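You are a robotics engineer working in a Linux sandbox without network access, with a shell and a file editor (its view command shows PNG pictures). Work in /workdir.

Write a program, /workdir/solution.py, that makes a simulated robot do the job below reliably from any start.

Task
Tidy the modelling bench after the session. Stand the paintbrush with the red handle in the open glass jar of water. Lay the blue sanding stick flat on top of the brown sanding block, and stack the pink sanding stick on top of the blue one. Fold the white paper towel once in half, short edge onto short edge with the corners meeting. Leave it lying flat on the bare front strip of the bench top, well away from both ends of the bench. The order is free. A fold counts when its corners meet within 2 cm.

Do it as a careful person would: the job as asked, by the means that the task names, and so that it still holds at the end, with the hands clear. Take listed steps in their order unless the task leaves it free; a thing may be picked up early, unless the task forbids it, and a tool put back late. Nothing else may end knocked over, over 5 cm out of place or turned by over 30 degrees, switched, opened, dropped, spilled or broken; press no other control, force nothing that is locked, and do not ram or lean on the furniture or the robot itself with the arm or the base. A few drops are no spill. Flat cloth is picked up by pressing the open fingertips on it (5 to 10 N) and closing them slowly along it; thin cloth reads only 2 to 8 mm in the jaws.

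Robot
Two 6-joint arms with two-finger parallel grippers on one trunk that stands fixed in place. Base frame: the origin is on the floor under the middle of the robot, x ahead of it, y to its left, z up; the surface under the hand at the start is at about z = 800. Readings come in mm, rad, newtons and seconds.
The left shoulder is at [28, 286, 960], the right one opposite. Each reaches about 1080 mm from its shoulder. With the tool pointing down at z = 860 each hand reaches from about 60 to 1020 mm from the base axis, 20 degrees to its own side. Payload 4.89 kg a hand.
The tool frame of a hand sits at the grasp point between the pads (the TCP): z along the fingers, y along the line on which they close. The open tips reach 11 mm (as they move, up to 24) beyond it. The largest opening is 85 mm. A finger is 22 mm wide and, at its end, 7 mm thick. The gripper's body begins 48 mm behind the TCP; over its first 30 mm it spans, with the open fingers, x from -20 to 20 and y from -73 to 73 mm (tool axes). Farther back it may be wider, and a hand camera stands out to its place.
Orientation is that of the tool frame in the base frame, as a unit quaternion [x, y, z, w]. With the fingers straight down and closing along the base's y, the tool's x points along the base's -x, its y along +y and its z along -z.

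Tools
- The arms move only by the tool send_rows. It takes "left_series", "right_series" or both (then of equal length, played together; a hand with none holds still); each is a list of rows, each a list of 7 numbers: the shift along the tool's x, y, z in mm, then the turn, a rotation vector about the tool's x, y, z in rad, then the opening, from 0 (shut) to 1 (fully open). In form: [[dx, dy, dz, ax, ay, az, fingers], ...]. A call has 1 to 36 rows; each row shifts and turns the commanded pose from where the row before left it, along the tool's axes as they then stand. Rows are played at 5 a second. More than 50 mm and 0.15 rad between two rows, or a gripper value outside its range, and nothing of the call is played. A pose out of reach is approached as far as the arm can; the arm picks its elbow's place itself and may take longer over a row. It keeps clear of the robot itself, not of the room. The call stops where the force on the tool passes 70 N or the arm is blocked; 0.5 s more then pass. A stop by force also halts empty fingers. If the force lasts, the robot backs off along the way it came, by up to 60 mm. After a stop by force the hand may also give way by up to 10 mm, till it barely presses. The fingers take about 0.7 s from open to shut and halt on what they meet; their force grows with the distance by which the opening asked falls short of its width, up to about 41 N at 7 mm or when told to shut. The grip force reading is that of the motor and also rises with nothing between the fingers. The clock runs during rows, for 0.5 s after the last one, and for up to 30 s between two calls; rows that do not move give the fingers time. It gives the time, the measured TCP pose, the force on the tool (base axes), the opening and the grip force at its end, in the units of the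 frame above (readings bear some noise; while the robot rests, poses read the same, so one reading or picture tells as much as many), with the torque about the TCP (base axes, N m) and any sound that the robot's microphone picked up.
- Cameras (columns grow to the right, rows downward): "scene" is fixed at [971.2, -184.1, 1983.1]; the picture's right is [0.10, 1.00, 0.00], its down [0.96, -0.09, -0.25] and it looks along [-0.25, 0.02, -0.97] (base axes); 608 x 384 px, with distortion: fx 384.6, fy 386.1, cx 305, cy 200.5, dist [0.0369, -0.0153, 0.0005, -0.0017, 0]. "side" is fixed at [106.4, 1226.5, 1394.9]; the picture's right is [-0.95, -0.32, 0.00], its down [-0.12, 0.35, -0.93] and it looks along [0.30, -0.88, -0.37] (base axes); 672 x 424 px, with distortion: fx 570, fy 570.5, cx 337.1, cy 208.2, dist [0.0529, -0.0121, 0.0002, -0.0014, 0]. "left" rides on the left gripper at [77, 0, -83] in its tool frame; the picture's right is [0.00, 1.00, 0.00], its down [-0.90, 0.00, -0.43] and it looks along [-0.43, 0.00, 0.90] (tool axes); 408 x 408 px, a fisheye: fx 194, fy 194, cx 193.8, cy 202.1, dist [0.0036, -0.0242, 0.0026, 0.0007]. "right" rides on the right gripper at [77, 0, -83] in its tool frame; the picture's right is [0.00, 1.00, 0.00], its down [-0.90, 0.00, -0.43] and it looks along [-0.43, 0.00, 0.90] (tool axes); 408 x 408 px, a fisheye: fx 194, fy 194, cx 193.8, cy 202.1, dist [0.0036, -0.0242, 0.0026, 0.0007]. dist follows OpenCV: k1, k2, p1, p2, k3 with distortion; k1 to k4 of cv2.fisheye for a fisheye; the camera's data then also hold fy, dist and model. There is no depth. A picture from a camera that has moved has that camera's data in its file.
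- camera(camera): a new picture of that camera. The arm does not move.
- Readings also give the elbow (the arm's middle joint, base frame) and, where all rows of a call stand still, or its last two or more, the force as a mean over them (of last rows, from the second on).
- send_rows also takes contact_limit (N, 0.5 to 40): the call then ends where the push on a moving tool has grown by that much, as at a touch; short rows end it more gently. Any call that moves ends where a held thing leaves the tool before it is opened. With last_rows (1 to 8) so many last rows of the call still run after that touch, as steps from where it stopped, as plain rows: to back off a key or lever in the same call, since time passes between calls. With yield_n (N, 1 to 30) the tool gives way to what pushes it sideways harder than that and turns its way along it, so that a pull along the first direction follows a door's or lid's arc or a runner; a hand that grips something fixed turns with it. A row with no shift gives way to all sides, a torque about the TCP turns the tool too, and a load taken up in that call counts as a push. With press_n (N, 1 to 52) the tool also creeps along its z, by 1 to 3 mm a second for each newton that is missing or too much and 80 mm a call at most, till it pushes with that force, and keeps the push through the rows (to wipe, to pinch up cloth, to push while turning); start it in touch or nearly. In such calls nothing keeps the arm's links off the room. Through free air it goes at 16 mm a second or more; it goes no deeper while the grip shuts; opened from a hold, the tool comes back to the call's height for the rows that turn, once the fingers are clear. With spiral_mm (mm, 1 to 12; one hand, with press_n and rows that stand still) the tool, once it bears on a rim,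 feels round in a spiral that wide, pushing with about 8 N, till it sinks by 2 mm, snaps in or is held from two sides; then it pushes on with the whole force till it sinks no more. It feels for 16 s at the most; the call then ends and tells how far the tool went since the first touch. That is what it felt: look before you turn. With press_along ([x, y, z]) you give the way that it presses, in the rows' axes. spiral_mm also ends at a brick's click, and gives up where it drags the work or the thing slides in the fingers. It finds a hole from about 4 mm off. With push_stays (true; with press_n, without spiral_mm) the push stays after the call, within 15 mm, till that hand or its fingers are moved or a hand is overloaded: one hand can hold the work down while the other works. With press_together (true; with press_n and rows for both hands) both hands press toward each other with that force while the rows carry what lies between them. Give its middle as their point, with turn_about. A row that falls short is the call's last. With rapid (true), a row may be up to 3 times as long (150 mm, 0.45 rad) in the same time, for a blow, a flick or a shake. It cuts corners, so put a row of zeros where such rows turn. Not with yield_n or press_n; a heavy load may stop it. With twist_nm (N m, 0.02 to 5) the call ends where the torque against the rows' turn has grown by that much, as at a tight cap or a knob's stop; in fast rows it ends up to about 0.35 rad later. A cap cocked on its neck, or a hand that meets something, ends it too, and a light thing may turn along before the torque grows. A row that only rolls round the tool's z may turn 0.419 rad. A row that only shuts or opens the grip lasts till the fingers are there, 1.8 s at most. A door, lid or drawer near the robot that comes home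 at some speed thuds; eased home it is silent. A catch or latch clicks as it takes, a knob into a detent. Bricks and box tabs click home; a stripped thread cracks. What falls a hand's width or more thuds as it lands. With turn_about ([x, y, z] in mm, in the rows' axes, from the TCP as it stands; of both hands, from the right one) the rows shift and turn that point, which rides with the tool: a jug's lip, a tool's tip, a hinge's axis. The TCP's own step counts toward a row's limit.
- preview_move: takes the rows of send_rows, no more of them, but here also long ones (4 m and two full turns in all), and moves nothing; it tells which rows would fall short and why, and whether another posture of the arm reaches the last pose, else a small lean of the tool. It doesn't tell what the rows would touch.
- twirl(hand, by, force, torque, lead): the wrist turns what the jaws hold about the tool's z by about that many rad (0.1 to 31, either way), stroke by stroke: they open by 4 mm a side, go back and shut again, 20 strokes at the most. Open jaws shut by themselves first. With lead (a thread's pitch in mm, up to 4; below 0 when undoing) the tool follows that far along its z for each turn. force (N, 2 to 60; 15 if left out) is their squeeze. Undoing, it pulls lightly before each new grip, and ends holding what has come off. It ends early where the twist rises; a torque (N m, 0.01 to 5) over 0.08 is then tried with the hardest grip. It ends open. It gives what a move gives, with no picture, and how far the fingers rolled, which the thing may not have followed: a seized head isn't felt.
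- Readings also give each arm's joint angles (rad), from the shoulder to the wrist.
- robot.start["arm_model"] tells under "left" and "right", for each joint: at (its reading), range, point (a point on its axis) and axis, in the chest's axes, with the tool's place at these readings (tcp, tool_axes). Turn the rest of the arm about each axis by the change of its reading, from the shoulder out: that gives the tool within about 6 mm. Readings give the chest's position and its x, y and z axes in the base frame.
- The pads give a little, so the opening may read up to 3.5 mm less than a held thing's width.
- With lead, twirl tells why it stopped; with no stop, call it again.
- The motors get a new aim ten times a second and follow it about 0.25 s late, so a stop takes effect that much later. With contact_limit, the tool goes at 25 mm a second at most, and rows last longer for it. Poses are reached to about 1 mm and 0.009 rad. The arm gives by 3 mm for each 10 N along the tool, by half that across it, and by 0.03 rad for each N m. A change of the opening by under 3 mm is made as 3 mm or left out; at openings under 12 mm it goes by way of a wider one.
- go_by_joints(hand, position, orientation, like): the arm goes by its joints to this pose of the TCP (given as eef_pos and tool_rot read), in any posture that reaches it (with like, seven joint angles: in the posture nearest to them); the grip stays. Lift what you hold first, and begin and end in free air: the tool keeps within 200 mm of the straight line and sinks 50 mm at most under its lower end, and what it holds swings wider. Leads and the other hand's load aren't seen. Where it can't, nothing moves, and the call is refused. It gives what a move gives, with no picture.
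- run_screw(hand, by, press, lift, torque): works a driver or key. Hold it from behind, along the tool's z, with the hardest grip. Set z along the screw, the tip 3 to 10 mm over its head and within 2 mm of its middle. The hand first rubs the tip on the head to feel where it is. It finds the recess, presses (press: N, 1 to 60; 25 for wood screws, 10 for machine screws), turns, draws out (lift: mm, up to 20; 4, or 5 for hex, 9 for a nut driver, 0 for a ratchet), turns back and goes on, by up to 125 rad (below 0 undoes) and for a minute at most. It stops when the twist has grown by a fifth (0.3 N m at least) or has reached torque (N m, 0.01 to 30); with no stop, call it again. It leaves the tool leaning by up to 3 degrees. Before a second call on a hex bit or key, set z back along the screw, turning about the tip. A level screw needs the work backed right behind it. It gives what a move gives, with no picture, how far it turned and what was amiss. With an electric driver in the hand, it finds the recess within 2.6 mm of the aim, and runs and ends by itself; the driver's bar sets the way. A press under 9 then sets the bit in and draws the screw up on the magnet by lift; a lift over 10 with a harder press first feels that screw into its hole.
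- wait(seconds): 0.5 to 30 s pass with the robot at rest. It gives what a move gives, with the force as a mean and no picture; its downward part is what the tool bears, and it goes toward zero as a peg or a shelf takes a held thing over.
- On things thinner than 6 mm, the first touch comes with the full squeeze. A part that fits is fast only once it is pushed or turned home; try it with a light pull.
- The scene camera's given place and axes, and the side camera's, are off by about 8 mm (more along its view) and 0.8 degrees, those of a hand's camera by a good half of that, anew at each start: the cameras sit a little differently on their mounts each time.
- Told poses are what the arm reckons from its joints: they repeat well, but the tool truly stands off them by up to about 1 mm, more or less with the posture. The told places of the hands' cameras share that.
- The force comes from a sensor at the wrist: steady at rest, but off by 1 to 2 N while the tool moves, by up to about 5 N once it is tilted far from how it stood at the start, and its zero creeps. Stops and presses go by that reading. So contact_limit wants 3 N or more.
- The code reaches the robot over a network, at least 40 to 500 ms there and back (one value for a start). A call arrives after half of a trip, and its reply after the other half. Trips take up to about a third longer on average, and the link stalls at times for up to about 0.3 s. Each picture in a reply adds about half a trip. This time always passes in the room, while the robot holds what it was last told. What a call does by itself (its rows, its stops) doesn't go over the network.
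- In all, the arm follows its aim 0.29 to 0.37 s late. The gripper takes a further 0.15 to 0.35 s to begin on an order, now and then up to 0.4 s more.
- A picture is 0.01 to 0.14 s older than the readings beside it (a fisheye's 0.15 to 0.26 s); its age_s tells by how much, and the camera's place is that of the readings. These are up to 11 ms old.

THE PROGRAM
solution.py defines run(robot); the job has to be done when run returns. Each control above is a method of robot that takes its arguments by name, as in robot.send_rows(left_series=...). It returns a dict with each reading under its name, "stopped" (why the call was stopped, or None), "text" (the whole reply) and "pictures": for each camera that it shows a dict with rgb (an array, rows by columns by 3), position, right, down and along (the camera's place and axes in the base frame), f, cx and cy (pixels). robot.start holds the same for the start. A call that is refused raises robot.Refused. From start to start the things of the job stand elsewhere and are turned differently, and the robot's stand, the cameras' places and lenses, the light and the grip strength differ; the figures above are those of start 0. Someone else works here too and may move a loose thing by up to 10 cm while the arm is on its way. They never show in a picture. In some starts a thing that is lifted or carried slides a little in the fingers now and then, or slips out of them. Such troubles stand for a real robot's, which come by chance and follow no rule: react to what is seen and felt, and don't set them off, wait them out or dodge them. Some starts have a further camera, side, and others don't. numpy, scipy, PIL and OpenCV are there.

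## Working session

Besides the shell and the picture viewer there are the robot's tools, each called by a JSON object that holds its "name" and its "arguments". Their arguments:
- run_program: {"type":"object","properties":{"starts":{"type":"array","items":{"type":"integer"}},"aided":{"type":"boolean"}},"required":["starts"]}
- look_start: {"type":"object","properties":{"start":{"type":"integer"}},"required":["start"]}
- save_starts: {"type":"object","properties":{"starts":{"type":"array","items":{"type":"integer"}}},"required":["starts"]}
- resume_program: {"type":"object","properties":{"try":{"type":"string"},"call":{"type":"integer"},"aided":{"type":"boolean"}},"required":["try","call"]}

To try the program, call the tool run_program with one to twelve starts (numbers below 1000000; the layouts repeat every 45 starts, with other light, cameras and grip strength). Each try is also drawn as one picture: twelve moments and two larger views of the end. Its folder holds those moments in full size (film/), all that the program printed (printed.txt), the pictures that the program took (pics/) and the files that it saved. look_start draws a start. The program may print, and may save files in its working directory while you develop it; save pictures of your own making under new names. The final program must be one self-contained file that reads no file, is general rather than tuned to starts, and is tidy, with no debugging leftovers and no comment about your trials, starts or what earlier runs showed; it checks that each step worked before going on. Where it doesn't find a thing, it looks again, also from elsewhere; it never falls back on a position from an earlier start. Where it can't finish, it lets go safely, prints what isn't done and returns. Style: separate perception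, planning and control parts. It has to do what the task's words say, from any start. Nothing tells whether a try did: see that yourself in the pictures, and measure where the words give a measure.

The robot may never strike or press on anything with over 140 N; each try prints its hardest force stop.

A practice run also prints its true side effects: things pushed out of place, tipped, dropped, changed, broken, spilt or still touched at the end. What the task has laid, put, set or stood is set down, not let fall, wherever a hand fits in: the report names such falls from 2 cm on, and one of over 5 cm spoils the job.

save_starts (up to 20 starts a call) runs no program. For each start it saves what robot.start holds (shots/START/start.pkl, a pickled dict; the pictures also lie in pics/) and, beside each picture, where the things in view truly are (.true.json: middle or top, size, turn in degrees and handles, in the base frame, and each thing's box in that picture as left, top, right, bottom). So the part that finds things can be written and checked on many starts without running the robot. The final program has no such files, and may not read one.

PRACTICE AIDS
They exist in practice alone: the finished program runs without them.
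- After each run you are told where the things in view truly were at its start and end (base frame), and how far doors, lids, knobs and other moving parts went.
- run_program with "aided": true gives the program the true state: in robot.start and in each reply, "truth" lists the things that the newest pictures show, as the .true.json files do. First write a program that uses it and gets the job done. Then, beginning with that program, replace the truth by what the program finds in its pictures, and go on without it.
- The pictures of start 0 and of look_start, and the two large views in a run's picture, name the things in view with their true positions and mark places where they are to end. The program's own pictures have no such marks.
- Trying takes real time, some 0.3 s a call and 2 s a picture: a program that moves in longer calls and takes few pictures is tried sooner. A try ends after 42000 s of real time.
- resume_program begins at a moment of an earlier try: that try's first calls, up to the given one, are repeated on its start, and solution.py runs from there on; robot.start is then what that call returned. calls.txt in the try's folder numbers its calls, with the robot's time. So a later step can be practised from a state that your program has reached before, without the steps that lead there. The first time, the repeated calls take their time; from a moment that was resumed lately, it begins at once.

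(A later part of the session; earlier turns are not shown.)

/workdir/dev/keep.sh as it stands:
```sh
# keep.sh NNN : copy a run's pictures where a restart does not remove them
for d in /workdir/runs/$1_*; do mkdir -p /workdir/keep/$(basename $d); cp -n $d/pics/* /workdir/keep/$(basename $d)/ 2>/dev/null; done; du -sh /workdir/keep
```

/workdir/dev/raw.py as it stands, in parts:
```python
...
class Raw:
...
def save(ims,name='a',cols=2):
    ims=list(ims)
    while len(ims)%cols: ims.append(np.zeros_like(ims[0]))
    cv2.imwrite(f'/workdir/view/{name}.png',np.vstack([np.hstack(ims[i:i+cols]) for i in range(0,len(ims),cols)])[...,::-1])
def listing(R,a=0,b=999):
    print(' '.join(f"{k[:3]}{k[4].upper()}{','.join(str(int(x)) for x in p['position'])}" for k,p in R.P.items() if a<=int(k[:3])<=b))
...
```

{"name": "run_program", "arguments": {"starts": [3185,3187,3189,3168,3167,3152,3194,3193,3192,3191,3190,3188]}}

```text
start 3185: the program ran to its end; ended at 328 s after 163 calls; force stops 0; side effects: none; picture: runs/038_start3185/film.png
truly, at the start (base frame, mm): wide brush middle [581.0, -504.0, 804.0], turned 160.0 degrees; rinse jar middle [671.0, -294.0, 837.0], turned -19.0 degrees; medium sanding stick middle [456.0, 196.0, 804.0], turned 164.0 degrees; coarse sanding block middle [851.0, -154.0, 817.0], turned -180.0 degrees; fine sanding stick middle [499.0, 382.0, 804.0], turned -24.0 degrees; paper towel middle [570.0, 0.0, 801.0], its own corners [[436.0, -86.0, 803.0], [714.0, -69.0, 804.0], [705.0, 86.0, 800.0], [426.0, 69.0, 803.0]], 100% lying open; bench front top [545.0, -50.0, 800.0], turned -90.0 degrees; display base middle [780.0, -325.0, 810.0], turned -90.0 degrees
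truly, at the end (base frame, mm): wide brush middle [692.0, -279.0, 883.0], turned -146.0 degrees; rinse jar middle [671.0, -294.0, 837.0], turned -19.0 degrees; medium sanding stick middle [850.0, -154.0, 836.0], turned 0.0 degrees; coarse sanding block middle [851.0, -154.0, 817.0], turned -180.0 degrees; fine sanding stick middle [850.0, -154.0, 844.0], turned 0.0 degrees; paper towel middle [565.0, 0.0, 802.0], its own corners [[503.0, -81.0, 804.0], [500.0, -76.0, 800.0], [503.0, 79.0, 800.0], [497.0, 74.0, 804.0]], 47% lying open; bench front top [545.0, -50.0, 800.0], turned -90.0 degrees; paint shaker plug middle [550.0, 803.0, 880.0], turned 0.0 degrees; vice screw bar middle [395.0, -840.0, 846.0], turned to 0.0 degrees (shut 0.0, open 200.0); vice jaw middle [482.0, -840.0, 850.0], slid to 0.0 (shut 0.0, open 80.0); paint shaker cord middle [666.0, 704.0, 807.0]; stirring stick middle [715.0, 470.0, 801.0], turned -87.0 degrees; reflector lamp plug middle [665.0, 803.0, 880.0], turned 0.0 degrees
truly, parts that move: black clamp handle turns from 0 (shut) to 40 (open) degrees: -0 at the start, -0 to -0 on the way, -0 at the end; booth fan switch turns from -13 (shut) to 13 (open) degrees: -13 at the start, -13 to -13 on the way, -13 at the end; booth light switch turns from -13 (shut) to 13 (open) degrees: -13 at the start, -13 to -13 on the way, -13 at the end; vice screw bar turns from 0 (shut) to 200 (open) degrees: 0 at the start, 0 to 0 on the way, 0 at the end; vice jaw slides from 0 (shut) to 80 (open) mm: 0 at the start, 0 to 0 on the way, 0 at the end; shaker switch turns from -13 (shut) to 13 (open) degrees: -13 at the start, -13 to -13 on the way, -13 at the end; turntable plate turns from 0 (shut) to 360 (open) degrees: 0 at the start, 0 to 0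 on the way, 0 at the end
Setback: stopped in row 12 (right hand): the held thing left the tool; the commanded pose is now the measured one
The bench is tidy.

start 3187: the program ran to its end; ended at 287 s after 113 calls; force stops 0; side effects: none; picture: runs/038_start3187/film.png
truly, at the start (base frame, mm): wide brush middle [413.0, -458.0, 804.0], turned -145.0 degrees; rinse jar middle [535.0, -328.0, 837.0], turned -109.0 degrees; medium sanding stick middle [615.0, 431.0, 804.0], turned 95.0 degrees; coarse sanding block middle [762.0, -145.0, 817.0], turned -6.0 degrees; fine sanding stick middle [522.0, 447.0, 804.0], turned -149.0 degrees; paper towel middle [520.0, 0.0, 801.0], its own corners [[386.0, -86.0, 803.0], [664.0, -69.0, 804.0], [655.0, 86.0, 800.0], [376.0, 69.0, 803.0]], 100% lying open; bench front top [495.0, -50.0, 800.0], turned -90.0 degrees; display base middle [730.0, -325.0, 810.0], turned -90.0 degrees; round brush middle [751.0, -444.0, 804.0], turned 4.0 degrees; fine brush middle [760.0, -477.0, 804.0], turned 7.0 degrees; booth fan switch middle [754.0, -536.0, 831.0], turned to -13.0 degrees (shut -13.0, open 13.0); booth light switch middle [754.0, -564.0, 831.0], turned to -13.0 degrees (shut -13.0, open 13.0); twin booster model middle [753.0, 46.0, 818.0], turned -126.0 degrees
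truly, at the end (base frame, mm): wide brush middle [560.0, -332.0, 883.0], turned 171.0 degrees; rinse jar middle [535.0, -328.0, 837.0], turned -109.0 degrees; medium sanding stick middle [760.0, -145.0, 836.0], turned 174.0 degrees; coarse sanding block middle [762.0, -145.0, 817.0], turned -6.0 degrees; fine sanding stick middle [760.0, -145.0, 844.0], turned -6.0 degrees; paper towel middle [516.0, -1.0, 801.0], its own corners [[452.0, -79.0, 804.0], [450.0, -80.0, 800.0], [449.0, 76.0, 800.0], [452.0, 76.0, 804.0]], 51% lying open; bench front top [495.0, -50.0, 800.0], turned -90.0 degrees; stirring stick middle [665.0, 470.0, 801.0], turned -87.0 degrees; paint shaker cord middle [616.0, 704.0, 807.0]; vice jaw middle [432.0, -840.0, 850.0], slid to 0.0 (shut 0.0, open 80.0); vice screw bar middle [345.0, -840.0, 846.0], turned to 0.0 degrees (shut 0.0, open 200.0); coarse sanding stick middle [725.0, 520.0, 804.0], turned -93.0 degrees; unpainted model wing middle [700.0, 375.0, 802.0], turned -95.0 degrees; shaker switch middle [748.0, 566.0, 832.0], turned to -13.0 degrees (shut -13.0, open 13.0); booth fan switch middle [754.0, -536.0, 831.0], turned to -13.0 degrees (shut -13.0, open 13.0); booth light switch middle [754.0, -564.0, 831.0], turned to -13.0 degrees (shut -13.0, open 13.0)
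truly, parts that move: booth fan switch turns from -13 (shut) to 13 (open) degrees: -13 at the start, -13 to -13 on the way, -13 at the end; booth light switch turns from -13 (shut) to 13 (open) degrees: -13 at the start, -13 to -13 on the way, -13 at the end; black clamp handle turns from 0 (shut) to 40 (open) degrees: -0 at the start, -0 to -0 on the way, -0 at the end; vice jaw slides from 0 (shut) to 80 (open) mm: 0 at the start, 0 to 0 on the way, 0 at the end; vice screw bar turns from 0 (shut) to 200 (open) degrees: 0 at the start, 0 to 0 on the way, 0 at the end; shaker switch turns from -13 (shut) to 13 (open) degrees: -13 at the start, -13 to -13 on the way, -13 at the end
The bench is tidy.

start 3189: the program ran to its end; ended at 273 s after 130 calls; force stops 0; side effects: none; picture: runs/038_start3189/film.png
truly, at the start (base frame, mm): wide brush middle [435.0, -584.0, 804.0], turned 61.0 degrees; rinse jar middle [578.0, -400.0, 837.0], turned 112.0 degrees; medium sanding stick middle [485.0, 429.0, 804.0], turned -170.0 degrees; coarse sanding block middle [872.0, -245.0, 817.0], turned 6.0 degrees; fine sanding stick middle [485.0, 181.0, 804.0], turned -115.0 degrees; paper towel middle [570.0, -50.0, 801.0], its own corners [[436.0, -136.0, 803.0], [714.0, -119.0, 804.0], [705.0, 36.0, 800.0], [426.0, 19.0, 803.0]], 100% lying open; bench front top [545.0, -100.0, 800.0], turned -90.0 degrees; display base middle [780.0, -375.0, 810.0], turned -90.0 degrees; round brush middle [801.0, -494.0, 804.0], turned 4.0 degrees; booth fan switch middle [804.0, -586.0, 831.0], turned to -13.0 degrees (shut -13.0, open 13.0); fine brush middle [810.0, -527.0, 804.0], turned 7.0 degrees
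truly, at the end (base frame, mm): wide brush middle [603.0, -399.0, 883.0], turned -178.0 degrees; rinse jar middle [578.0, -400.0, 837.0], turned 112.0 degrees; medium sanding stick middle [872.0, -246.0, 836.0], turned -175.0 degrees; coarse sanding block middle [872.0, -245.0, 817.0], turned 5.0 degrees; fine sanding stick middle [872.0, -246.0, 844.0], turned 5.0 degrees; paper towel middle [566.0, -51.0, 801.0], its own corners [[504.0, -132.0, 804.0], [500.0, -128.0, 800.0], [501.0, 27.0, 800.0], [498.0, 23.0, 804.0]], 49% lying open; bench front top [545.0, -100.0, 800.0], turned -90.0 degrees; stirring stick middle [715.0, 420.0, 801.0], turned -87.0 degrees; vice screw bar middle [395.0, -890.0, 846.0], turned to 0.0 degrees (shut 0.0, open 200.0); vice jaw middle [482.0, -890.0, 850.0], slid to 0.0 (shut 0.0, open 80.0)
truly, parts that move: booth fan switch turns from -13 (shut) to 13 (open) degrees: -13 at the start, -13 to -13 on the way, -13 at the end; black clamp handle turns from 0 (shut) to 40 (open) degrees: -0 at the start, -0 to -0 on the way, -0 at the end; booth light switch turns from -13 (shut) to 13 (open) degrees: -13 at the start, -13 to -13 on the way, -13 at the end; vice screw bar turns from 0 (shut) to 200 (open) degrees: 0 at the start, 0 to 0 on the way, 0 at the end; vice jaw slides from 0 (shut) to 80 (open) mm: 0 at the start, 0 to 0 on the way, 0 at the end
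The bench is tidy.

start 3168: the program ran to its end; ended at 292 s after 130 calls; force stops 0; side effects: none; picture: runs/038_start3168/film.png
truly, at the start (base frame, mm): wide brush middle [652.0, -204.0, 804.0], turned 14.0 degrees; rinse jar middle [520.0, -421.0, 837.0], turned 49.0 degrees; medium sanding stick middle [514.0, 342.0, 804.0], turned -28.0 degrees; coarse sanding block middle [972.0, -189.0, 817.0], turned -160.0 degrees; fine sanding stick middle [490.0, 134.0, 804.0], turned -64.0 degrees; paper towel middle [620.0, 0.0, 801.0], its own corners [[486.0, -87.0, 803.0], [764.0, -69.0, 804.0], [754.0, 86.0, 800.0], [475.0, 67.0, 803.0]], 100% lying open; bench front top [595.0, -50.0, 800.0], turned -90.0 degrees
truly, at the end (base frame, mm): wide brush middle [538.0, -439.0, 883.0], turned 136.0 degrees; rinse jar middle [520.0, -421.0, 837.0], turned 49.0 degrees; medium sanding stick middle [973.0, -189.0, 836.0], turned -161.0 degrees; coarse sanding block middle [972.0, -189.0, 817.0], turned -160.0 degrees; fine sanding stick middle [973.0, -189.0, 844.0], turned -160.0 degrees; paper towel middle [606.0, -1.0, 802.0], its own corners [[544.0, -78.0, 803.0], [542.0, -82.0, 800.0], [536.0, 73.0, 800.0], [541.0, 76.0, 804.0]], 50% lying open; bench front top [595.0, -50.0, 800.0], turned -90.0 degrees; paint shaker plug middle [600.0, 803.0, 880.0], turned 0.0 degrees; vice screw bar middle [445.0, -840.0, 846.0], turned to 0.0 degrees (shut 0.0, open 200.0); vice jaw middle [532.0, -840.0, 850.0], slid to 0.0 (shut 0.0, open 80.0)
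truly, parts that move: black clamp handle turns from 0 (shut) to 40 (open) degrees: -0 at the start, -0 to -0 on the way, -0 at the end; booth fan switch turns from -13 (shut) to 13 (open) degrees: -13 at the start, -13 to -13 on the way, -13 at the end; booth light switch turns from -13 (shut) to 13 (open) degrees: -13 at the start, -13 to -13 on the way, -13 at the end; vice screw bar turns from 0 (shut) to 200 (open) degrees: 0 at the start, 0 to 0 on the way, 0 at the end; shaker switch turns from -13 (shut) to 13 (open) degrees: -13 at the start, -13 to -13 on the way, -13 at the end; vice jaw slides from 0 (shut) to 80 (open) mm: 0 at the start, 0 to 0 on the way, 0 at the end; daylight lamp switch turns from -13 (shut) to 13 (open) degrees: 13 at the start, 13 to 13 on the way, 13 at the end
The bench is tidy.

start 3167: the program ran to its end; ended at 290 s after 130 calls; force stops 0; side effects: none; picture: runs/038_start3167/film.png
truly, at the start (base frame, mm): wide brush middle [593.0, -401.0, 804.0], turned 21.0 degrees; rinse jar middle [492.0, -159.0, 837.0], turned -130.0 degrees; medium sanding stick middle [700.0, 400.0, 804.0], turned -132.0 degrees; coarse sanding block middle [864.0, -177.0, 817.0], turned -20.0 degrees; fine sanding stick middle [522.0, 345.0, 804.0], turned -102.0 degrees; paper towel middle [620.0, 0.0, 801.0], its own corners [[486.0, -86.0, 803.0], [764.0, -69.0, 804.0], [755.0, 86.0, 800.0], [476.0, 69.0, 803.0]], 100% lying open; bench front top [595.0, -50.0, 800.0], turned -90.0 degrees; display base middle [830.0, -325.0, 810.0], turned -90.0 degrees; unpainted model wing middle [800.0, 375.0, 802.0], turned -95.0 degrees
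truly, at the end (base frame, mm): wide brush middle [515.0, -148.0, 883.0], turned -150.0 degrees; rinse jar middle [492.0, -159.0, 837.0], turned -130.0 degrees; medium sanding stick middle [863.0, -177.0, 836.0], turned -20.0 degrees; coarse sanding block middle [864.0, -177.0, 817.0], turned -20.0 degrees; fine sanding stick middle [864.0, -176.0, 844.0], turned 160.0 degrees; paper towel middle [606.0, 0.0, 802.0], its own corners [[544.0, -78.0, 803.0], [537.0, -76.0, 800.0], [539.0, 79.0, 800.0], [543.0, 77.0, 804.0]], 49% lying open; bench front top [595.0, -50.0, 800.0], turned -90.0 degrees; paint shaker plug middle [600.0, 803.0, 880.0], turned 0.0 degrees; vice screw bar middle [445.0, -840.0, 846.0], turned to 0.0 degrees (shut 0.0, open 200.0); vice jaw middle [532.0, -840.0, 850.0], slid to 0.0 (shut 0.0, open 80.0)
truly, parts that move: black clamp handle turns from 0 (shut) to 40 (open) degrees: -0 at the start, -0 to -0 on the way, -0 at the end; booth fan switch turns from -13 (shut) to 13 (open) degrees: -13 at the start, -13 to -13 on the way, -13 at the end; booth light switch turns from -13 (shut) to 13 (open) degrees: -13 at the start, -13 to -13 on the way, -13 at the end; vice screw bar turns from 0 (shut) to 200 (open) degrees: 0 at the start, 0 to 0 on the way, 0 at the end; shaker switch turns from -13 (shut) to 13 (open) degrees: -13 at the start, -13 to -13 on the way, -13 at the end; vice jaw slides from 0 (shut) to 80 (open) mm: 0 at the start, 0 to 0 on the way, 0 at the end
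The bench is tidy.

start 3152: the program ran to its end; ended at 260 s after 111 calls; force stops 0; side effects: none; picture: runs/038_start3152/film.png
truly, at the start (base frame, mm): wide brush middle [471.0, -525.0, 804.0], turned 105.0 degrees; rinse jar middle [505.0, -261.0, 837.0], turned 9.0 degrees; medium sanding stick middle [540.0, 305.0, 804.0], turned -174.0 degrees; coarse sanding block middle [769.0, -172.0, 817.0], turned -14.0 degrees; fine sanding stick middle [336.0, 405.0, 804.0], turned 120.0 degrees; paper towel middle [470.0, -50.0, 801.0], its own corners [[336.0, -136.0, 803.0], [614.0, -119.0, 804.0], [605.0, 36.0, 800.0], [326.0, 19.0, 803.0]], 100% lying open; bench front top [445.0, -100.0, 800.0], turned -90.0 degrees; booth fan switch middle [704.0, -586.0, 831.0], turned to -13.0 degrees (shut -13.0, open 13.0); round brush middle [701.0, -494.0, 804.0], turned 4.0 degrees; display base middle [680.0, -375.0, 810.0], turned -90.0 degrees; fine brush middle [710.0, -527.0, 804.0], turned 7.0 degrees; twin booster model middle [703.0, -3.0, 818.0], turned -126.0 degrees
truly, at the end (base frame, mm): wide brush middle [528.0, -271.0, 883.0], turned 154.0 degrees; rinse jar middle [505.0, -261.0, 837.0], turned 9.0 degrees; medium sanding stick middle [770.0, -173.0, 836.0], turned 165.0 degrees; coarse sanding block middle [769.0, -172.0, 817.0], turned -14.0 degrees; fine sanding stick middle [771.0, -174.0, 844.0], turned -15.0 degrees; paper towel middle [468.0, -53.0, 802.0], its own corners [[407.0, -134.0, 804.0], [405.0, -130.0, 800.0], [404.0, 25.0, 800.0], [398.0, 21.0, 804.0]], 47% lying open; bench front top [445.0, -100.0, 800.0], turned -90.0 degrees; paint shaker plug middle [450.0, 753.0, 880.0], turned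 0.0 degrees; reflector lamp plug middle [565.0, 753.0, 880.0], turned 0.0 degrees; paint shaker cord middle [566.0, 654.0, 807.0]; stirring stick middle [615.0, 420.0, 801.0], turned -87.0 degrees; shaker switch middle [698.0, 516.0, 832.0], turned to -13.0 degrees (shut -13.0, open 13.0); reflector lamp cord middle [608.0, 710.0, 809.0]; coarse sanding stick middle [675.0, 470.0, 804.0], turned -93.0 degrees; booth fan switch middle [704.0, -586.0, 831.0], turned to -13.0 degrees (shut -13.0, open 13.0); booth light switch middle [704.0, -614.0, 831.0], turned to -13.0 degrees (shut -13.0, open 13.0)
truly, parts that move: booth fan switch turns from -13 (shut) to 13 (open) degrees: -13 at the start, -13 to -13 on the way, -13 at the end; black clamp handle turns from 0 (shut) to 40 (open) degrees: -0 at the start, -0 to -0 on the way, -0 at the end; booth light switch turns from -13 (shut) to 13 (open) degrees: -13 at the start, -13 to -13 on the way, -13 at the end; shaker switch turns from -13 (shut) to 13 (open) degrees: -13 at the start, -13 to -13 on the way, -13 at the end; shaker jar holder turns from -50 (shut) to 50 (open) degrees: 0 at the start, 0 to 0 on the way, 0 at the end; vice jaw slides from 0 (shut) to 80 (open) mm: 0 at the start, 0 to 0 on the way, 0 at the end
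The bench is tidy.

start 3194: the program ran to its end; ended at 257 s after 112 calls; force stops 0; side effects: none; picture: runs/038_start3194/film.png
truly, at the start (base frame, mm): wide brush middle [457.0, -390.0, 804.0], turned 55.0 degrees; rinse jar middle [408.0, -209.0, 837.0], turned -148.0 degrees; medium sanding stick middle [579.0, 346.0, 804.0], turned -88.0 degrees; coarse sanding block middle [795.0, -184.0, 817.0], turned -43.0 degrees; fine sanding stick middle [551.0, 229.0, 804.0], turned -18.0 degrees; paper towel middle [520.0, 0.0, 801.0], its own corners [[386.0, -86.0, 803.0], [664.0, -69.0, 804.0], [655.0, 86.0, 800.0], [376.0, 69.0, 803.0]], 100% lying open; bench front top [495.0, -50.0, 800.0], turned -90.0 degrees; twin booster model middle [753.0, 47.0, 818.0], turned -126.0 degrees; display base middle [730.0, -325.0, 810.0], turned -90.0 degrees; round brush middle [751.0, -444.0, 804.0], turned 4.0 degrees; black clamp handle middle [775.0, 305.0, 807.0], turned to -0.0 degrees (shut 0.0, open 40.0); unpainted model wing middle [700.0, 375.0, 802.0], turned -95.0 degrees; curled sandpaper middle [810.0, 23.0, 804.0], its own corners [[810.0, 52.0, 802.0], [784.0, 12.0, 802.0], [811.0, -5.0, 802.0], [837.0, 35.0, 802.0]], 100% lying open; fine brush middle [760.0, -477.0, 804.0], turned 7.0 degrees; spring clamp middle [787.0, 317.0, 807.0], turned -52.0 degrees; booth fan switch middle [754.0, -536.0, 831.0], turned to -13.0 degrees (shut -13.0, open 13.0)
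truly, at the end (base frame, mm): wide brush middle [396.0, -187.0, 883.0], turned -58.0 degrees; rinse jar middle [408.0, -209.0, 837.0], turned -149.0 degrees; medium sanding stick middle [793.0, -184.0, 836.0], turned -43.0 degrees; coarse sanding block middle [795.0, -184.0, 817.0], turned -43.0 degrees; fine sanding stick middle [793.0, -183.0, 844.0], turned -43.0 degrees; paper towel middle [519.0, -2.0, 802.0], its own corners [[456.0, -80.0, 804.0], [457.0, -84.0, 800.0], [449.0, 71.0, 800.0], [454.0, 75.0, 804.0]], 50% lying open; bench front top [495.0, -50.0, 800.0], turned -90.0 degrees; paint shaker plug middle [500.0, 803.0, 880.0], turned 0.0 degrees; stirring stick middle [665.0, 470.0, 801.0], turned -87.0 degrees; paint shaker cord middle [616.0, 704.0, 807.0]; vice jaw middle [432.0, -840.0, 850.0], slid to 0.0 (shut 0.0, open 80.0); vice screw bar middle [345.0, -840.0, 846.0], turned to 0.0 degrees (shut 0.0, open 200.0); coarse sanding stick middle [725.0, 520.0, 804.0], turned -93.0 degrees; unpainted model wing middle [700.0, 375.0, 802.0], turned -95.0 degrees; shaker switch middle [748.0, 566.0, 832.0], turned to -13.0 degrees (shut -13.0, open 13.0); booth fan switch middle [754.0, -536.0, 831.0], turned to -13.0 degrees (shut -13.0, open 13.0)
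truly, parts that move: black clamp handle turns from 0 (shut) to 40 (open) degrees: -0 at the start, -0 to -0 on the way, -0 at the end; booth fan switch turns from -13 (shut) to 13 (open) degrees: -13 at the start, -13 to -13 on the way, -13 at the end; booth light switch turns from -13 (shut) to 13 (open) degrees: -13 at the start, -13 to -13 on the way, -13 at the end; shaker switch turns from -13 (shut) to 13 (open) degrees: -13 at the start, -13 to -13 on the way, -13 at the end; vice jaw slides from 0 (shut) to 80 (open) mm: 0 at the start, 0 to 0 on the way, 0 at the end; vice screw bar turns from 0 (shut) to 200 (open) degrees: 0 at the start, 0 to 0 on the way, 0 at the end
The bench is tidy.

start 3193: the program ran to its end; ended at 283 s after 130 calls; force stops 0; side effects: none; picture: runs/038_start3193/film.png
truly, at the start (base frame, mm): wide brush middle [488.0, -499.0, 804.0], turned 120.0 degrees; rinse jar middle [612.0, -393.0, 837.0], turned -133.0 degrees; medium sanding stick middle [665.0, 379.0, 804.0], turned -45.0 degrees; coarse sanding block middle [859.0, -151.0, 817.0], turned 169.0 degrees; fine sanding stick middle [516.0, 423.0, 804.0], turned 108.0 degrees; paper towel middle [620.0, 0.0, 801.0], its own corners [[486.0, -86.0, 803.0], [764.0, -69.0, 804.0], [755.0, 86.0, 800.0], [476.0, 68.0, 803.0]], 100% lying open; bench front top [595.0, -50.0, 800.0], turned -90.0 degrees
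truly, at the end (base frame, mm): wide brush middle [637.0, -393.0, 883.0], turned -177.0 degrees; rinse jar middle [612.0, -393.0, 837.0], turned -133.0 degrees; medium sanding stick middle [858.0, -152.0, 836.0], turned -10.0 degrees; coarse sanding block middle [859.0, -151.0, 817.0], turned 169.0 degrees; fine sanding stick middle [861.0, -154.0, 844.0], turned -11.0 degrees; paper towel middle [602.0, 0.0, 802.0], its own corners [[541.0, -83.0, 804.0], [538.0, -75.0, 800.0], [540.0, 80.0, 800.0], [533.0, 72.0, 804.0]], 48% lying open; bench front top [595.0, -50.0, 800.0], turned -90.0 degrees; paint shaker plug middle [600.0, 803.0, 880.0], turned 0.0 degrees; vice screw bar middle [445.0, -840.0, 846.0], turned to 0.0 degrees (shut 0.0, open 200.0); vice jaw middle [532.0, -840.0, 850.0], slid to 0.0 (shut 0.0, open 80.0); paint shaker cord middle [716.0, 704.0, 807.0]
truly, parts that move: black clamp handle turns from 0 (shut) to 40 (open) degrees: -0 at the start, -0 to -0 on the way, -0 at the end; booth fan switch turns from -13 (shut) to 13 (open) degrees: -13 at the start, -13 to -13 on the way, -13 at the end; booth light switch turns from -13 (shut) to 13 (open) degrees: -13 at the start, -13 to -13 on the way, -13 at the end; vice screw bar turns from 0 (shut) to 200 (open) degrees: 0 at the start, 0 to 0 on the way, 0 at the end; shaker switch turns from -13 (shut) to 13 (open) degrees: -13 at the start, -13 to -13 on the way, -13 at the end; vice jaw slides from 0 (shut) to 80 (open) mm: 0 at the start, 0 to 0 on the way, 0 at the end
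The bench is tidy.

start 3192: the program ran to its end; ended at 271 s after 115 calls; force stops 0; side effects: none; picture: runs/038_start3192/film.png
truly, at the start (base frame, mm): wide brush middle [598.0, -575.0, 804.0], turned 175.0 degrees; rinse jar middle [642.0, -435.0, 837.0], turned 169.0 degrees; medium sanding stick middle [626.0, 317.0, 804.0], turned 2.0 degrees; coarse sanding block middle [823.0, -177.0, 817.0], turned 167.0 degrees; fine sanding stick middle [473.0, 178.0, 804.0], turned -99.0 degrees; paper towel middle [620.0, -50.0, 801.0], its own corners [[486.0, -136.0, 803.0], [764.0, -119.0, 804.0], [755.0, 36.0, 800.0], [476.0, 19.0, 803.0]], 100% lying open; bench front top [595.0, -100.0, 800.0], turned -90.0 degrees
truly, at the end (base frame, mm): wide brush middle [667.0, -437.0, 883.0], turned 178.0 degrees; rinse jar middle [642.0, -435.0, 837.0], turned 169.0 degrees; medium sanding stick middle [821.0, -177.0, 836.0], turned -14.0 degrees; coarse sanding block middle [823.0, -177.0, 817.0], turned 167.0 degrees; fine sanding stick middle [824.0, -179.0, 844.0], turned 166.0 degrees; paper towel middle [607.0, 0.0, 801.0], its own corners [[543.0, -77.0, 803.0], [540.0, -79.0, 800.0], [539.0, 76.0, 800.0], [544.0, 78.0, 804.0]], 49% lying open; bench front top [595.0, -100.0, 800.0], turned -90.0 degrees; vice screw bar middle [445.0, -890.0, 846.0], turned to 0.0 degrees (shut 0.0, open 200.0)
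truly, parts that move: black clamp handle turns from 0 (shut) to 40 (open) degrees: -0 at the start, -0 to -0 on the way, -0 at the end; booth fan switch turns from -13 (shut) to 13 (open) degrees: -13 at the start, -13 to -13 on the way, -13 at the end; booth light switch turns from -13 (shut) to 13 (open) degrees: -13 at the start, -13 to -13 on the way, -13 at the end; shaker switch turns from -13 (shut) to 13 (open) degrees: -13 at the start, -13 to -13 on the way, -13 at the end; vice jaw slides from 0 (shut) to 80 (open) mm: 0 at the start, 0 to 0 on the way, 0 at the end; vice screw bar turns from 0 (shut) to 200 (open) degrees: 0 at the start, 0 to 0 on the way, 0 at the end; turntable plate turns from 0 (shut) to 360 (open) degrees: 0 at the start, 0 to 0 on the way, 0 at the end
The bench is tidy.

start 3191: the program ran to its end; ended at 326 s after 130 calls; force stops 0; side effects: none; picture: runs/038_start3191/film.png
truly, at the start (base frame, mm): wide brush middle [665.0, -425.0, 804.0], turned -140.0 degrees; rinse jar middle [509.0, -315.0, 837.0], turned -100.0 degrees; medium sanding stick middle [639.0, 434.0, 804.0], turned 90.0 degrees; coarse sanding block middle [988.0, -186.0, 817.0], turned -18.0 degrees; fine sanding stick middle [524.0, 385.0, 804.0], turned 22.0 degrees; paper towel middle [620.0, 0.0, 801.0], its own corners [[486.0, -86.0, 803.0], [764.0, -69.0, 804.0], [755.0, 86.0, 800.0], [476.0, 69.0, 803.0]], 100% lying open; bench front top [595.0, -50.0, 800.0], turned -90.0 degrees
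truly, at the end (base frame, mm): wide brush middle [531.0, -327.0, 883.0], turned 148.0 degrees; rinse jar middle [509.0, -315.0, 837.0], turned -100.0 degrees; medium sanding stick middle [988.0, -187.0, 836.0], turned -18.0 degrees; coarse sanding block middle [988.0, -186.0, 817.0], turned -18.0 degrees; fine sanding stick middle [985.0, -187.0, 844.0], turned -18.0 degrees; paper towel middle [599.0, -2.0, 801.0], its own corners [[538.0, -82.0, 804.0], [536.0, -81.0, 800.0], [532.0, 74.0, 800.0], [532.0, 73.0, 804.0]], 47% lying open; bench front top [595.0, -50.0, 800.0], turned -90.0 degrees; paint shaker plug middle [600.0, 803.0, 880.0], turned 0.0 degrees; vice screw bar middle [445.0, -840.0, 846.0], turned to 0.0 degrees (shut 0.0, open 200.0); vice jaw middle [532.0, -840.0, 850.0], slid to 0.0 (shut 0.0, open 80.0)
truly, parts that move: black clamp handle turns from 0 (shut) to 40 (open) degrees: -0 at the start, -0 to -0 on the way, -0 at the end; booth fan switch turns from -13 (shut) to 13 (open) degrees: -13 at the start, -13 to -13 on the way, -13 at the end; booth light switch turns from -13 (shut) to 13 (open) degrees: -13 at the start, -13 to -13 on the way, -13 at the end; vice screw bar turns from 0 (shut) to 200 (open) degrees: 0 at the start, 0 to 0 on the way, 0 at the end; vice jaw slides from 0 (shut) to 80 (open) mm: 0 at the start, 0 to 0 on the way, 0 at the end; shaker switch turns from -13 (shut) to 13 (open) degrees: -13 at the start, -13 to -13 on the way, -13 at the end; daylight lamp switch turns from -13 (shut) to 13 (open) degrees: 13 at the start, 13 to 13 on the way, 13 at the end; turntable plate turns from 0 (shut) to 360 (open) degrees: 0 at the start, 0 to 0 on the way, 0 at the end
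Setback: stopped in row 16 (left hand): the held thing left the tool; the commanded pose is now the measured one
The bench is tidy.

start 3190: the program ran to its end; ended at 263 s after 112 calls; force stops 0; side effects: none; picture: runs/038_start3190/film.png
truly, at the start (base frame, mm): wide brush middle [505.0, -353.0, 804.0], turned 107.0 degrees; rinse jar middle [595.0, -233.0, 837.0], turned -125.0 degrees; medium sanding stick middle [594.0, 362.0, 804.0], turned -51.0 degrees; coarse sanding block middle [794.0, -196.0, 817.0], turned 95.0 degrees; fine sanding stick middle [421.0, 339.0, 804.0], turned 165.0 degrees; paper towel middle [520.0, 0.0, 801.0], its own corners [[386.0, -86.0, 803.0], [664.0, -69.0, 804.0], [655.0, 86.0, 800.0], [376.0, 69.0, 803.0]], 100% lying open; bench front top [495.0, -50.0, 800.0], turned -90.0 degrees; twin booster model middle [753.0, 46.0, 818.0], turned -126.0 degrees; unpainted model wing middle [700.0, 375.0, 802.0], turned -95.0 degrees; black clamp handle middle [775.0, 305.0, 807.0], turned to -0.0 degrees (shut 0.0, open 40.0); spring clamp middle [787.0, 317.0, 807.0], turned -52.0 degrees
truly, at the end (base frame, mm): wide brush middle [619.0, -224.0, 883.0], turned -160.0 degrees; rinse jar middle [595.0, -233.0, 837.0], turned -125.0 degrees; medium sanding stick middle [795.0, -195.0, 836.0], turned -70.0 degrees; coarse sanding block middle [794.0, -196.0, 817.0], turned 95.0 degrees; fine sanding stick middle [795.0, -195.0, 844.0], turned 110.0 degrees; paper towel middle [515.0, -2.0, 802.0], its own corners [[453.0, -82.0, 804.0], [449.0, -78.0, 800.0], [449.0, 77.0, 800.0], [448.0, 73.0, 804.0]], 48% lying open; bench front top [495.0, -50.0, 800.0], turned -90.0 degrees; paint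 shaker plug middle [500.0, 803.0, 880.0], turned 0.0 degrees; stirring stick middle [665.0, 470.0, 801.0], turned -87.0 degrees; paint shaker cord middle [616.0, 704.0, 807.0]; vice jaw middle [432.0, -840.0, 850.0], slid to 0.0 (shut 0.0, open 80.0); vice screw bar middle [345.0, -840.0, 846.0], turned to 0.0 degrees (shut 0.0, open 200.0); reflector lamp plug middle [615.0, 803.0, 880.0], turned 0.0 degrees; coarse sanding stick middle [725.0, 520.0, 804.0], turned -93.0 degrees; unpainted model wing middle [700.0, 375.0, 802.0], turned -95.0 degrees; shaker switch middle [748.0, 566.0, 832.0], turned to -13.0 degrees (shut -13.0, open 13.0)
truly, parts that move: black clamp handle turns from 0 (shut) to 40 (open) degrees: -0 at the start, -0 to -0 on the way, -0 at the end; booth fan switch turns from -13 (shut) to 13 (open) degrees: -13 at the start, -13 to -13 on the way, -13 at the end; booth light switch turns from -13 (shut) to 13 (open) degrees: -13 at the start, -13 to -13 on the way, -13 at the end; vice jaw slides from 0 (shut) to 80 (open) mm: 0 at the start, 0 to 0 on the way, 0 at the end; vice screw bar turns from 0 (shut) to 200 (open) degrees: 0 at the start, 0 to 0 on the way, 0 at the end; shaker switch turns from -13 (shut) to 13 (open) degrees: -13 at the start, -13 to -13 on the way, -13 at the end
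The bench is tidy.

start 3188: the program ran to its end; ended at 319 s after 132 calls; force stops 0; side effects: none; picture: runs/038_start3188/film.png
truly, at the start (base frame, mm): wide brush middle [582.0, -467.0, 804.0], turned -110.0 degrees; rinse jar middle [689.0, -409.0, 837.0], turned -87.0 degrees; medium sanding stick middle [702.0, 245.0, 804.0], turned 105.0 degrees; coarse sanding block middle [821.0, -239.0, 817.0], turned -10.0 degrees; fine sanding stick middle [553.0, 446.0, 804.0], turned -27.0 degrees; paper towel middle [620.0, -50.0, 801.0], its own corners [[486.0, -136.0, 803.0], [764.0, -119.0, 804.0], [755.0, 36.0, 800.0], [476.0, 18.0, 803.0]], 100% lying open; bench front top [595.0, -100.0, 800.0], turned -90.0 degrees; twin booster model middle [853.0, -4.0, 818.0], turned -126.0 degrees; unpainted model wing middle [800.0, 325.0, 802.0], turned -95.0 degrees
truly, at the end (base frame, mm): wide brush middle [714.0, -409.0, 884.0], turned -179.0 degrees; rinse jar middle [689.0, -409.0, 837.0], turned -87.0 degrees; medium sanding stick middle [820.0, -239.0, 836.0], turned -10.0 degrees; coarse sanding block middle [821.0, -239.0, 817.0], turned -10.0 degrees; fine sanding stick middle [820.0, -239.0, 844.0], turned -10.0 degrees; paper towel middle [605.0, 1.0, 801.0], its own corners [[541.0, -75.0, 804.0], [541.0, -78.0, 800.0], [537.0, 77.0, 800.0], [543.0, 80.0, 804.0]], 48% lying open; bench front top [595.0, -100.0, 800.0], turned -90.0 degrees; paint shaker plug middle [600.0, 753.0, 880.0], turned 0.0 degrees; reflector lamp plug middle [715.0, 753.0, 880.0], turned 0.0 degrees; paint shaker cord middle [716.0, 654.0, 807.0]; vice screw bar middle [445.0, -890.0, 846.0], turned to 0.0 degrees (shut 0.0, open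 200.0)
truly, parts that move: black clamp handle turns from 0 (shut) to 40 (open) degrees: -0 at the start, -0 to -0 on the way, -0 at the end; booth fan switch turns from -13 (shut) to 13 (open) degrees: -13 at the start, -13 to -13 on the way, -13 at the end; booth light switch turns from -13 (shut) to 13 (open) degrees: -13 at the start, -13 to -13 on the way, -13 at the end; shaker switch turns from -13 (shut) to 13 (open) degrees: -13 at the start, -13 to -13 on the way, -13 at the end; vice screw bar turns from 0 (shut) to 200 (open) degrees: 0 at the start, 0 to 0 on the way, 0 at the end
The bench is tidy.
```

```bash
cd /workdir; sh dev/keep.sh 038; for r in 3185 3191; do echo == $r; cat runs/038_start$r/printed.txt; ls runs/038_start$r; done; sed -n 1,5p runs/038_start3185/calls.txt; cat dev/raw.py | head -60
```

```text
1.2G	/workdir/keep
== 3185
Setback: stopped in row 12 (right hand): the held thing left the tool; the commanded pose is now the measured one
The bench is tidy.
calls.txt
film
film.png
pics
printed.txt
solution.py
== 3191
Setback: stopped in row 16 (left hand): the held thing left the tool; the commanded pose is now the measured one
The bench is tidy.
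calls.txt
film
film.png
pics
printed.txt
solution.py
1 4.9 s send_rows
2 5.0 s camera
3 5.1 s camera
4 9.5 s send_rows
5 9.6 s camera
# loader for tries without a log: views from pics/*.png + .json
from env import *
from t19 import det
def raw_pics(r):
    d=f'/workdir/keep/{r}'
    if not os.path.isdir(d): d=run_dir(r)+'/pics'
    out={}
    for f in sorted(glob.glob(d+'/*.png')):
        b=os.path.basename(f)[:-4]
        if not os.path.exists(f[:-4]+'.json'): continue
        p=json.load(open(f[:-4]+'.json')); p['rgb']=np.ascontiguousarray(cv2.imread(f)[...,::-1]); out[b]=p
    return out
def mount_of(p):
    s=np.array([-0.43,0,0.9]); 
    return frame((77,0,-83),Rotation.from_matrix(np.column_stack([(0,1,0),(-0.9036,0,-0.4284),(-0.4284,0,0.9036)])).as_matrix())
class Raw:
    def __init__(s,r):
        s.r=r; s.P=raw_pics(r); s.err=dict.fromkeys(HANDS,np.eye(4))
        f='/workdir/dev/rawcal.pkl'; C=pickle.load(open(f,'rb')) if os.path.exists(f) else {}
        s.eyes=e=Eyes.__new__(Eyes); e.errors=dict.fromkeys(HANDS,np.eye(4))
        if r not in C:
            H=[k for k in s.P if not k.startswith('000') and k[4:] in HANDS][:6]
            V={h:[s.view(k) for k in H if k[4:]==h] for h in HANDS}
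            e.calibrate(V,e.rough_bench([s.view(k) for k in s.P if k.startswith('000')]))
            C[r]=(e.errors,e.bench); pickle.dump(C,open(f,'wb'))
        e.errors,e.bench=C[r]; s.err=e.errors
    def view(s,k,opening=85.):
        p=s.P[k]; c=k[4:]; told=camera_pose(p)
        v=View(p,told@s.err[c],told@inverse(mount_of(p)),opening) if c in HANDS else View(p,told)
        v.pic=p; v.key=k
        return v
def ov(v,name,pose,sc=2,shape=None,half=None): return overlay(dict(view=v,pic=v.pic),name,pose,sc,half,shape)
def save(ims,name='a',cols=2):
    ims=list(ims)
    while len(ims)%cols: ims.append(np.zeros_like(ims[0]))
    cv2.imwrite(f'/workdir/view/{name}.png',np.vstack([np.hstack(ims[i:i+cols]) for i in range(0,len(ims),cols)])[...,::-1])
def listing(R,a=0,b=999):
    print(' '.join(f"{k[:3]}{k[4].upper()}{','.join(str(int(x)) for x in p['position'])}" for k,p in R.P.items() if a<=int(k[:3])<=b))
def sheet(R,keys,cols=4,size=400,name='a'):
    ims=[]
    for k in keys:
        k=next(x for x in R.P if x.startswith(f'{k:03d}')); im=np.ascontiguousarray(cv2.resize(R.P[k]['rgb'],(size,size))); cv2.putText(im,k,(2,16),0,.55,(255,255,0),1); ims.append(im)
    save(ims,name,cols)
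```

View /workdir/runs/038_start3185/film.png

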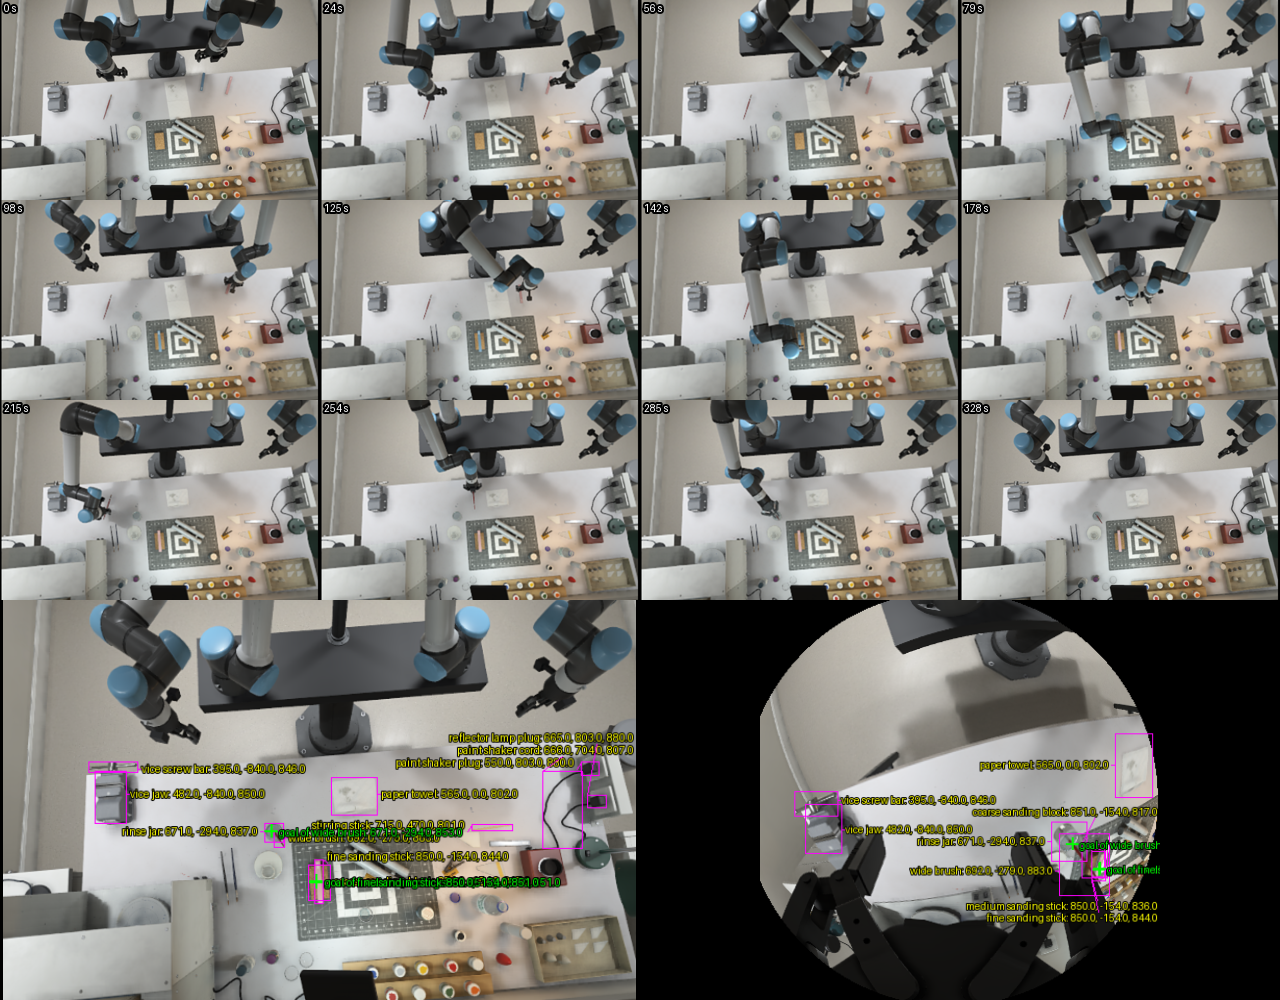

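```bash
cd /workdir/dev; cat > t85.py <<'E'
from raw import *
for r in ('038_start3185','038_start3191'):
    R=Raw(r); print(r); listing(R,8,200)
E
python t85.py; grep -n -i "left the tool\|stopped" ../runs/038_start3185/calls.txt ../runs/038_start3191/calls.txt | head
```

```text
038_start3185
010L714,106,1066 011R714,-100,1065 014L491,331,1157 015R492,-379,1155 020R528,175,983 022R529,176,948 029R527,174,937 032R812,-216,993 034R773,-153,964 040R776,-153,1012 044L565,351,983 047L567,351,949 054L567,350,938 057L465,168,933 063L466,168,978 067R617,170,982 069R619,170,948 076R620,168,938 079R808,-193,1002 081R772,-154,973 087R777,-153,1023 089R796,-207,1054 091R836,-103,1075 094L554,137,1036 095R575,-137,1036 097L554,139,962 098R577,-137,962 111L568,139,1037 112R568,-138,1036 116R557,-495,1002 118R556,-493,969 125R556,-495,957 130R588,-327,1075 132R612,-240,1075 134R509,-343,956 136R510,-345,923 143R512,-344,913 145R405,-171,912 151R404,-170,956 153R516,-169,1001 155R513,-170,969 162R513,-169,958 164R589,-346,1015 166R590,-346,992 176R553,-372,987 178R795,-207,1053 181R836,-103,1076 183R531,-36,1077 185R556,49,1076 187R632,-330,1136 190R655,-243,1136
038_start3191
008R790,-250,1066 011L764,100,1066 012R761,-108,1065 015L542,329,1158 016R541,-381,1154 020L637,355,983 023L636,355,950 031L637,355,938 039L544,154,1077 042L608,218,1076 047R617,166,1008 049R615,166,976 056R616,165,964 060R954,-243,1024 062R1007,-194,992 068R1007,-194,1038 071R541,389,1008 073R542,392,977 080R544,392,964 083R983,-146,1032 085R1005,-194,999 091R1001,-193,1044 093R895,-211,1026 096R978,-193,1099 099L606,136,1037 100R627,-139,1036 102L605,137,962 103R627,-138,962 116L602,137,1036 117R604,-137,1036 121R644,-444,1003 123R644,-442,969 130R644,-441,957 132R425,-266,1014 134R426,-265,991 144R388,-240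,985 147R895,-213,1024 149R978,-194,1099 151R567,-36,1076 154R591,50,1076 156R468,-351,1136 158R493,-265,1136
```

```bash
cd /workdir/dev; cat > t86.py <<'E'
from raw import *
A=Raw('038_start3185'); B=Raw('038_start3191')
ims=[]
for R,ks in ((A,(125,130,132,176)),(B,(31,39,42,47))):
    for k in ks:
        k=next(x for x in R.P if x.startswith(f'{k:03d}')); im=np.ascontiguousarray(cv2.resize(R.P[k]['rgb'],(360,360))); cv2.putText(im,R.r[-4:]+' '+k,(2,16),0,.55,(255,255,0),1); ims.append(im)
save(ims,'a',4)
E
python t86.py
```

```text
(no output)
```

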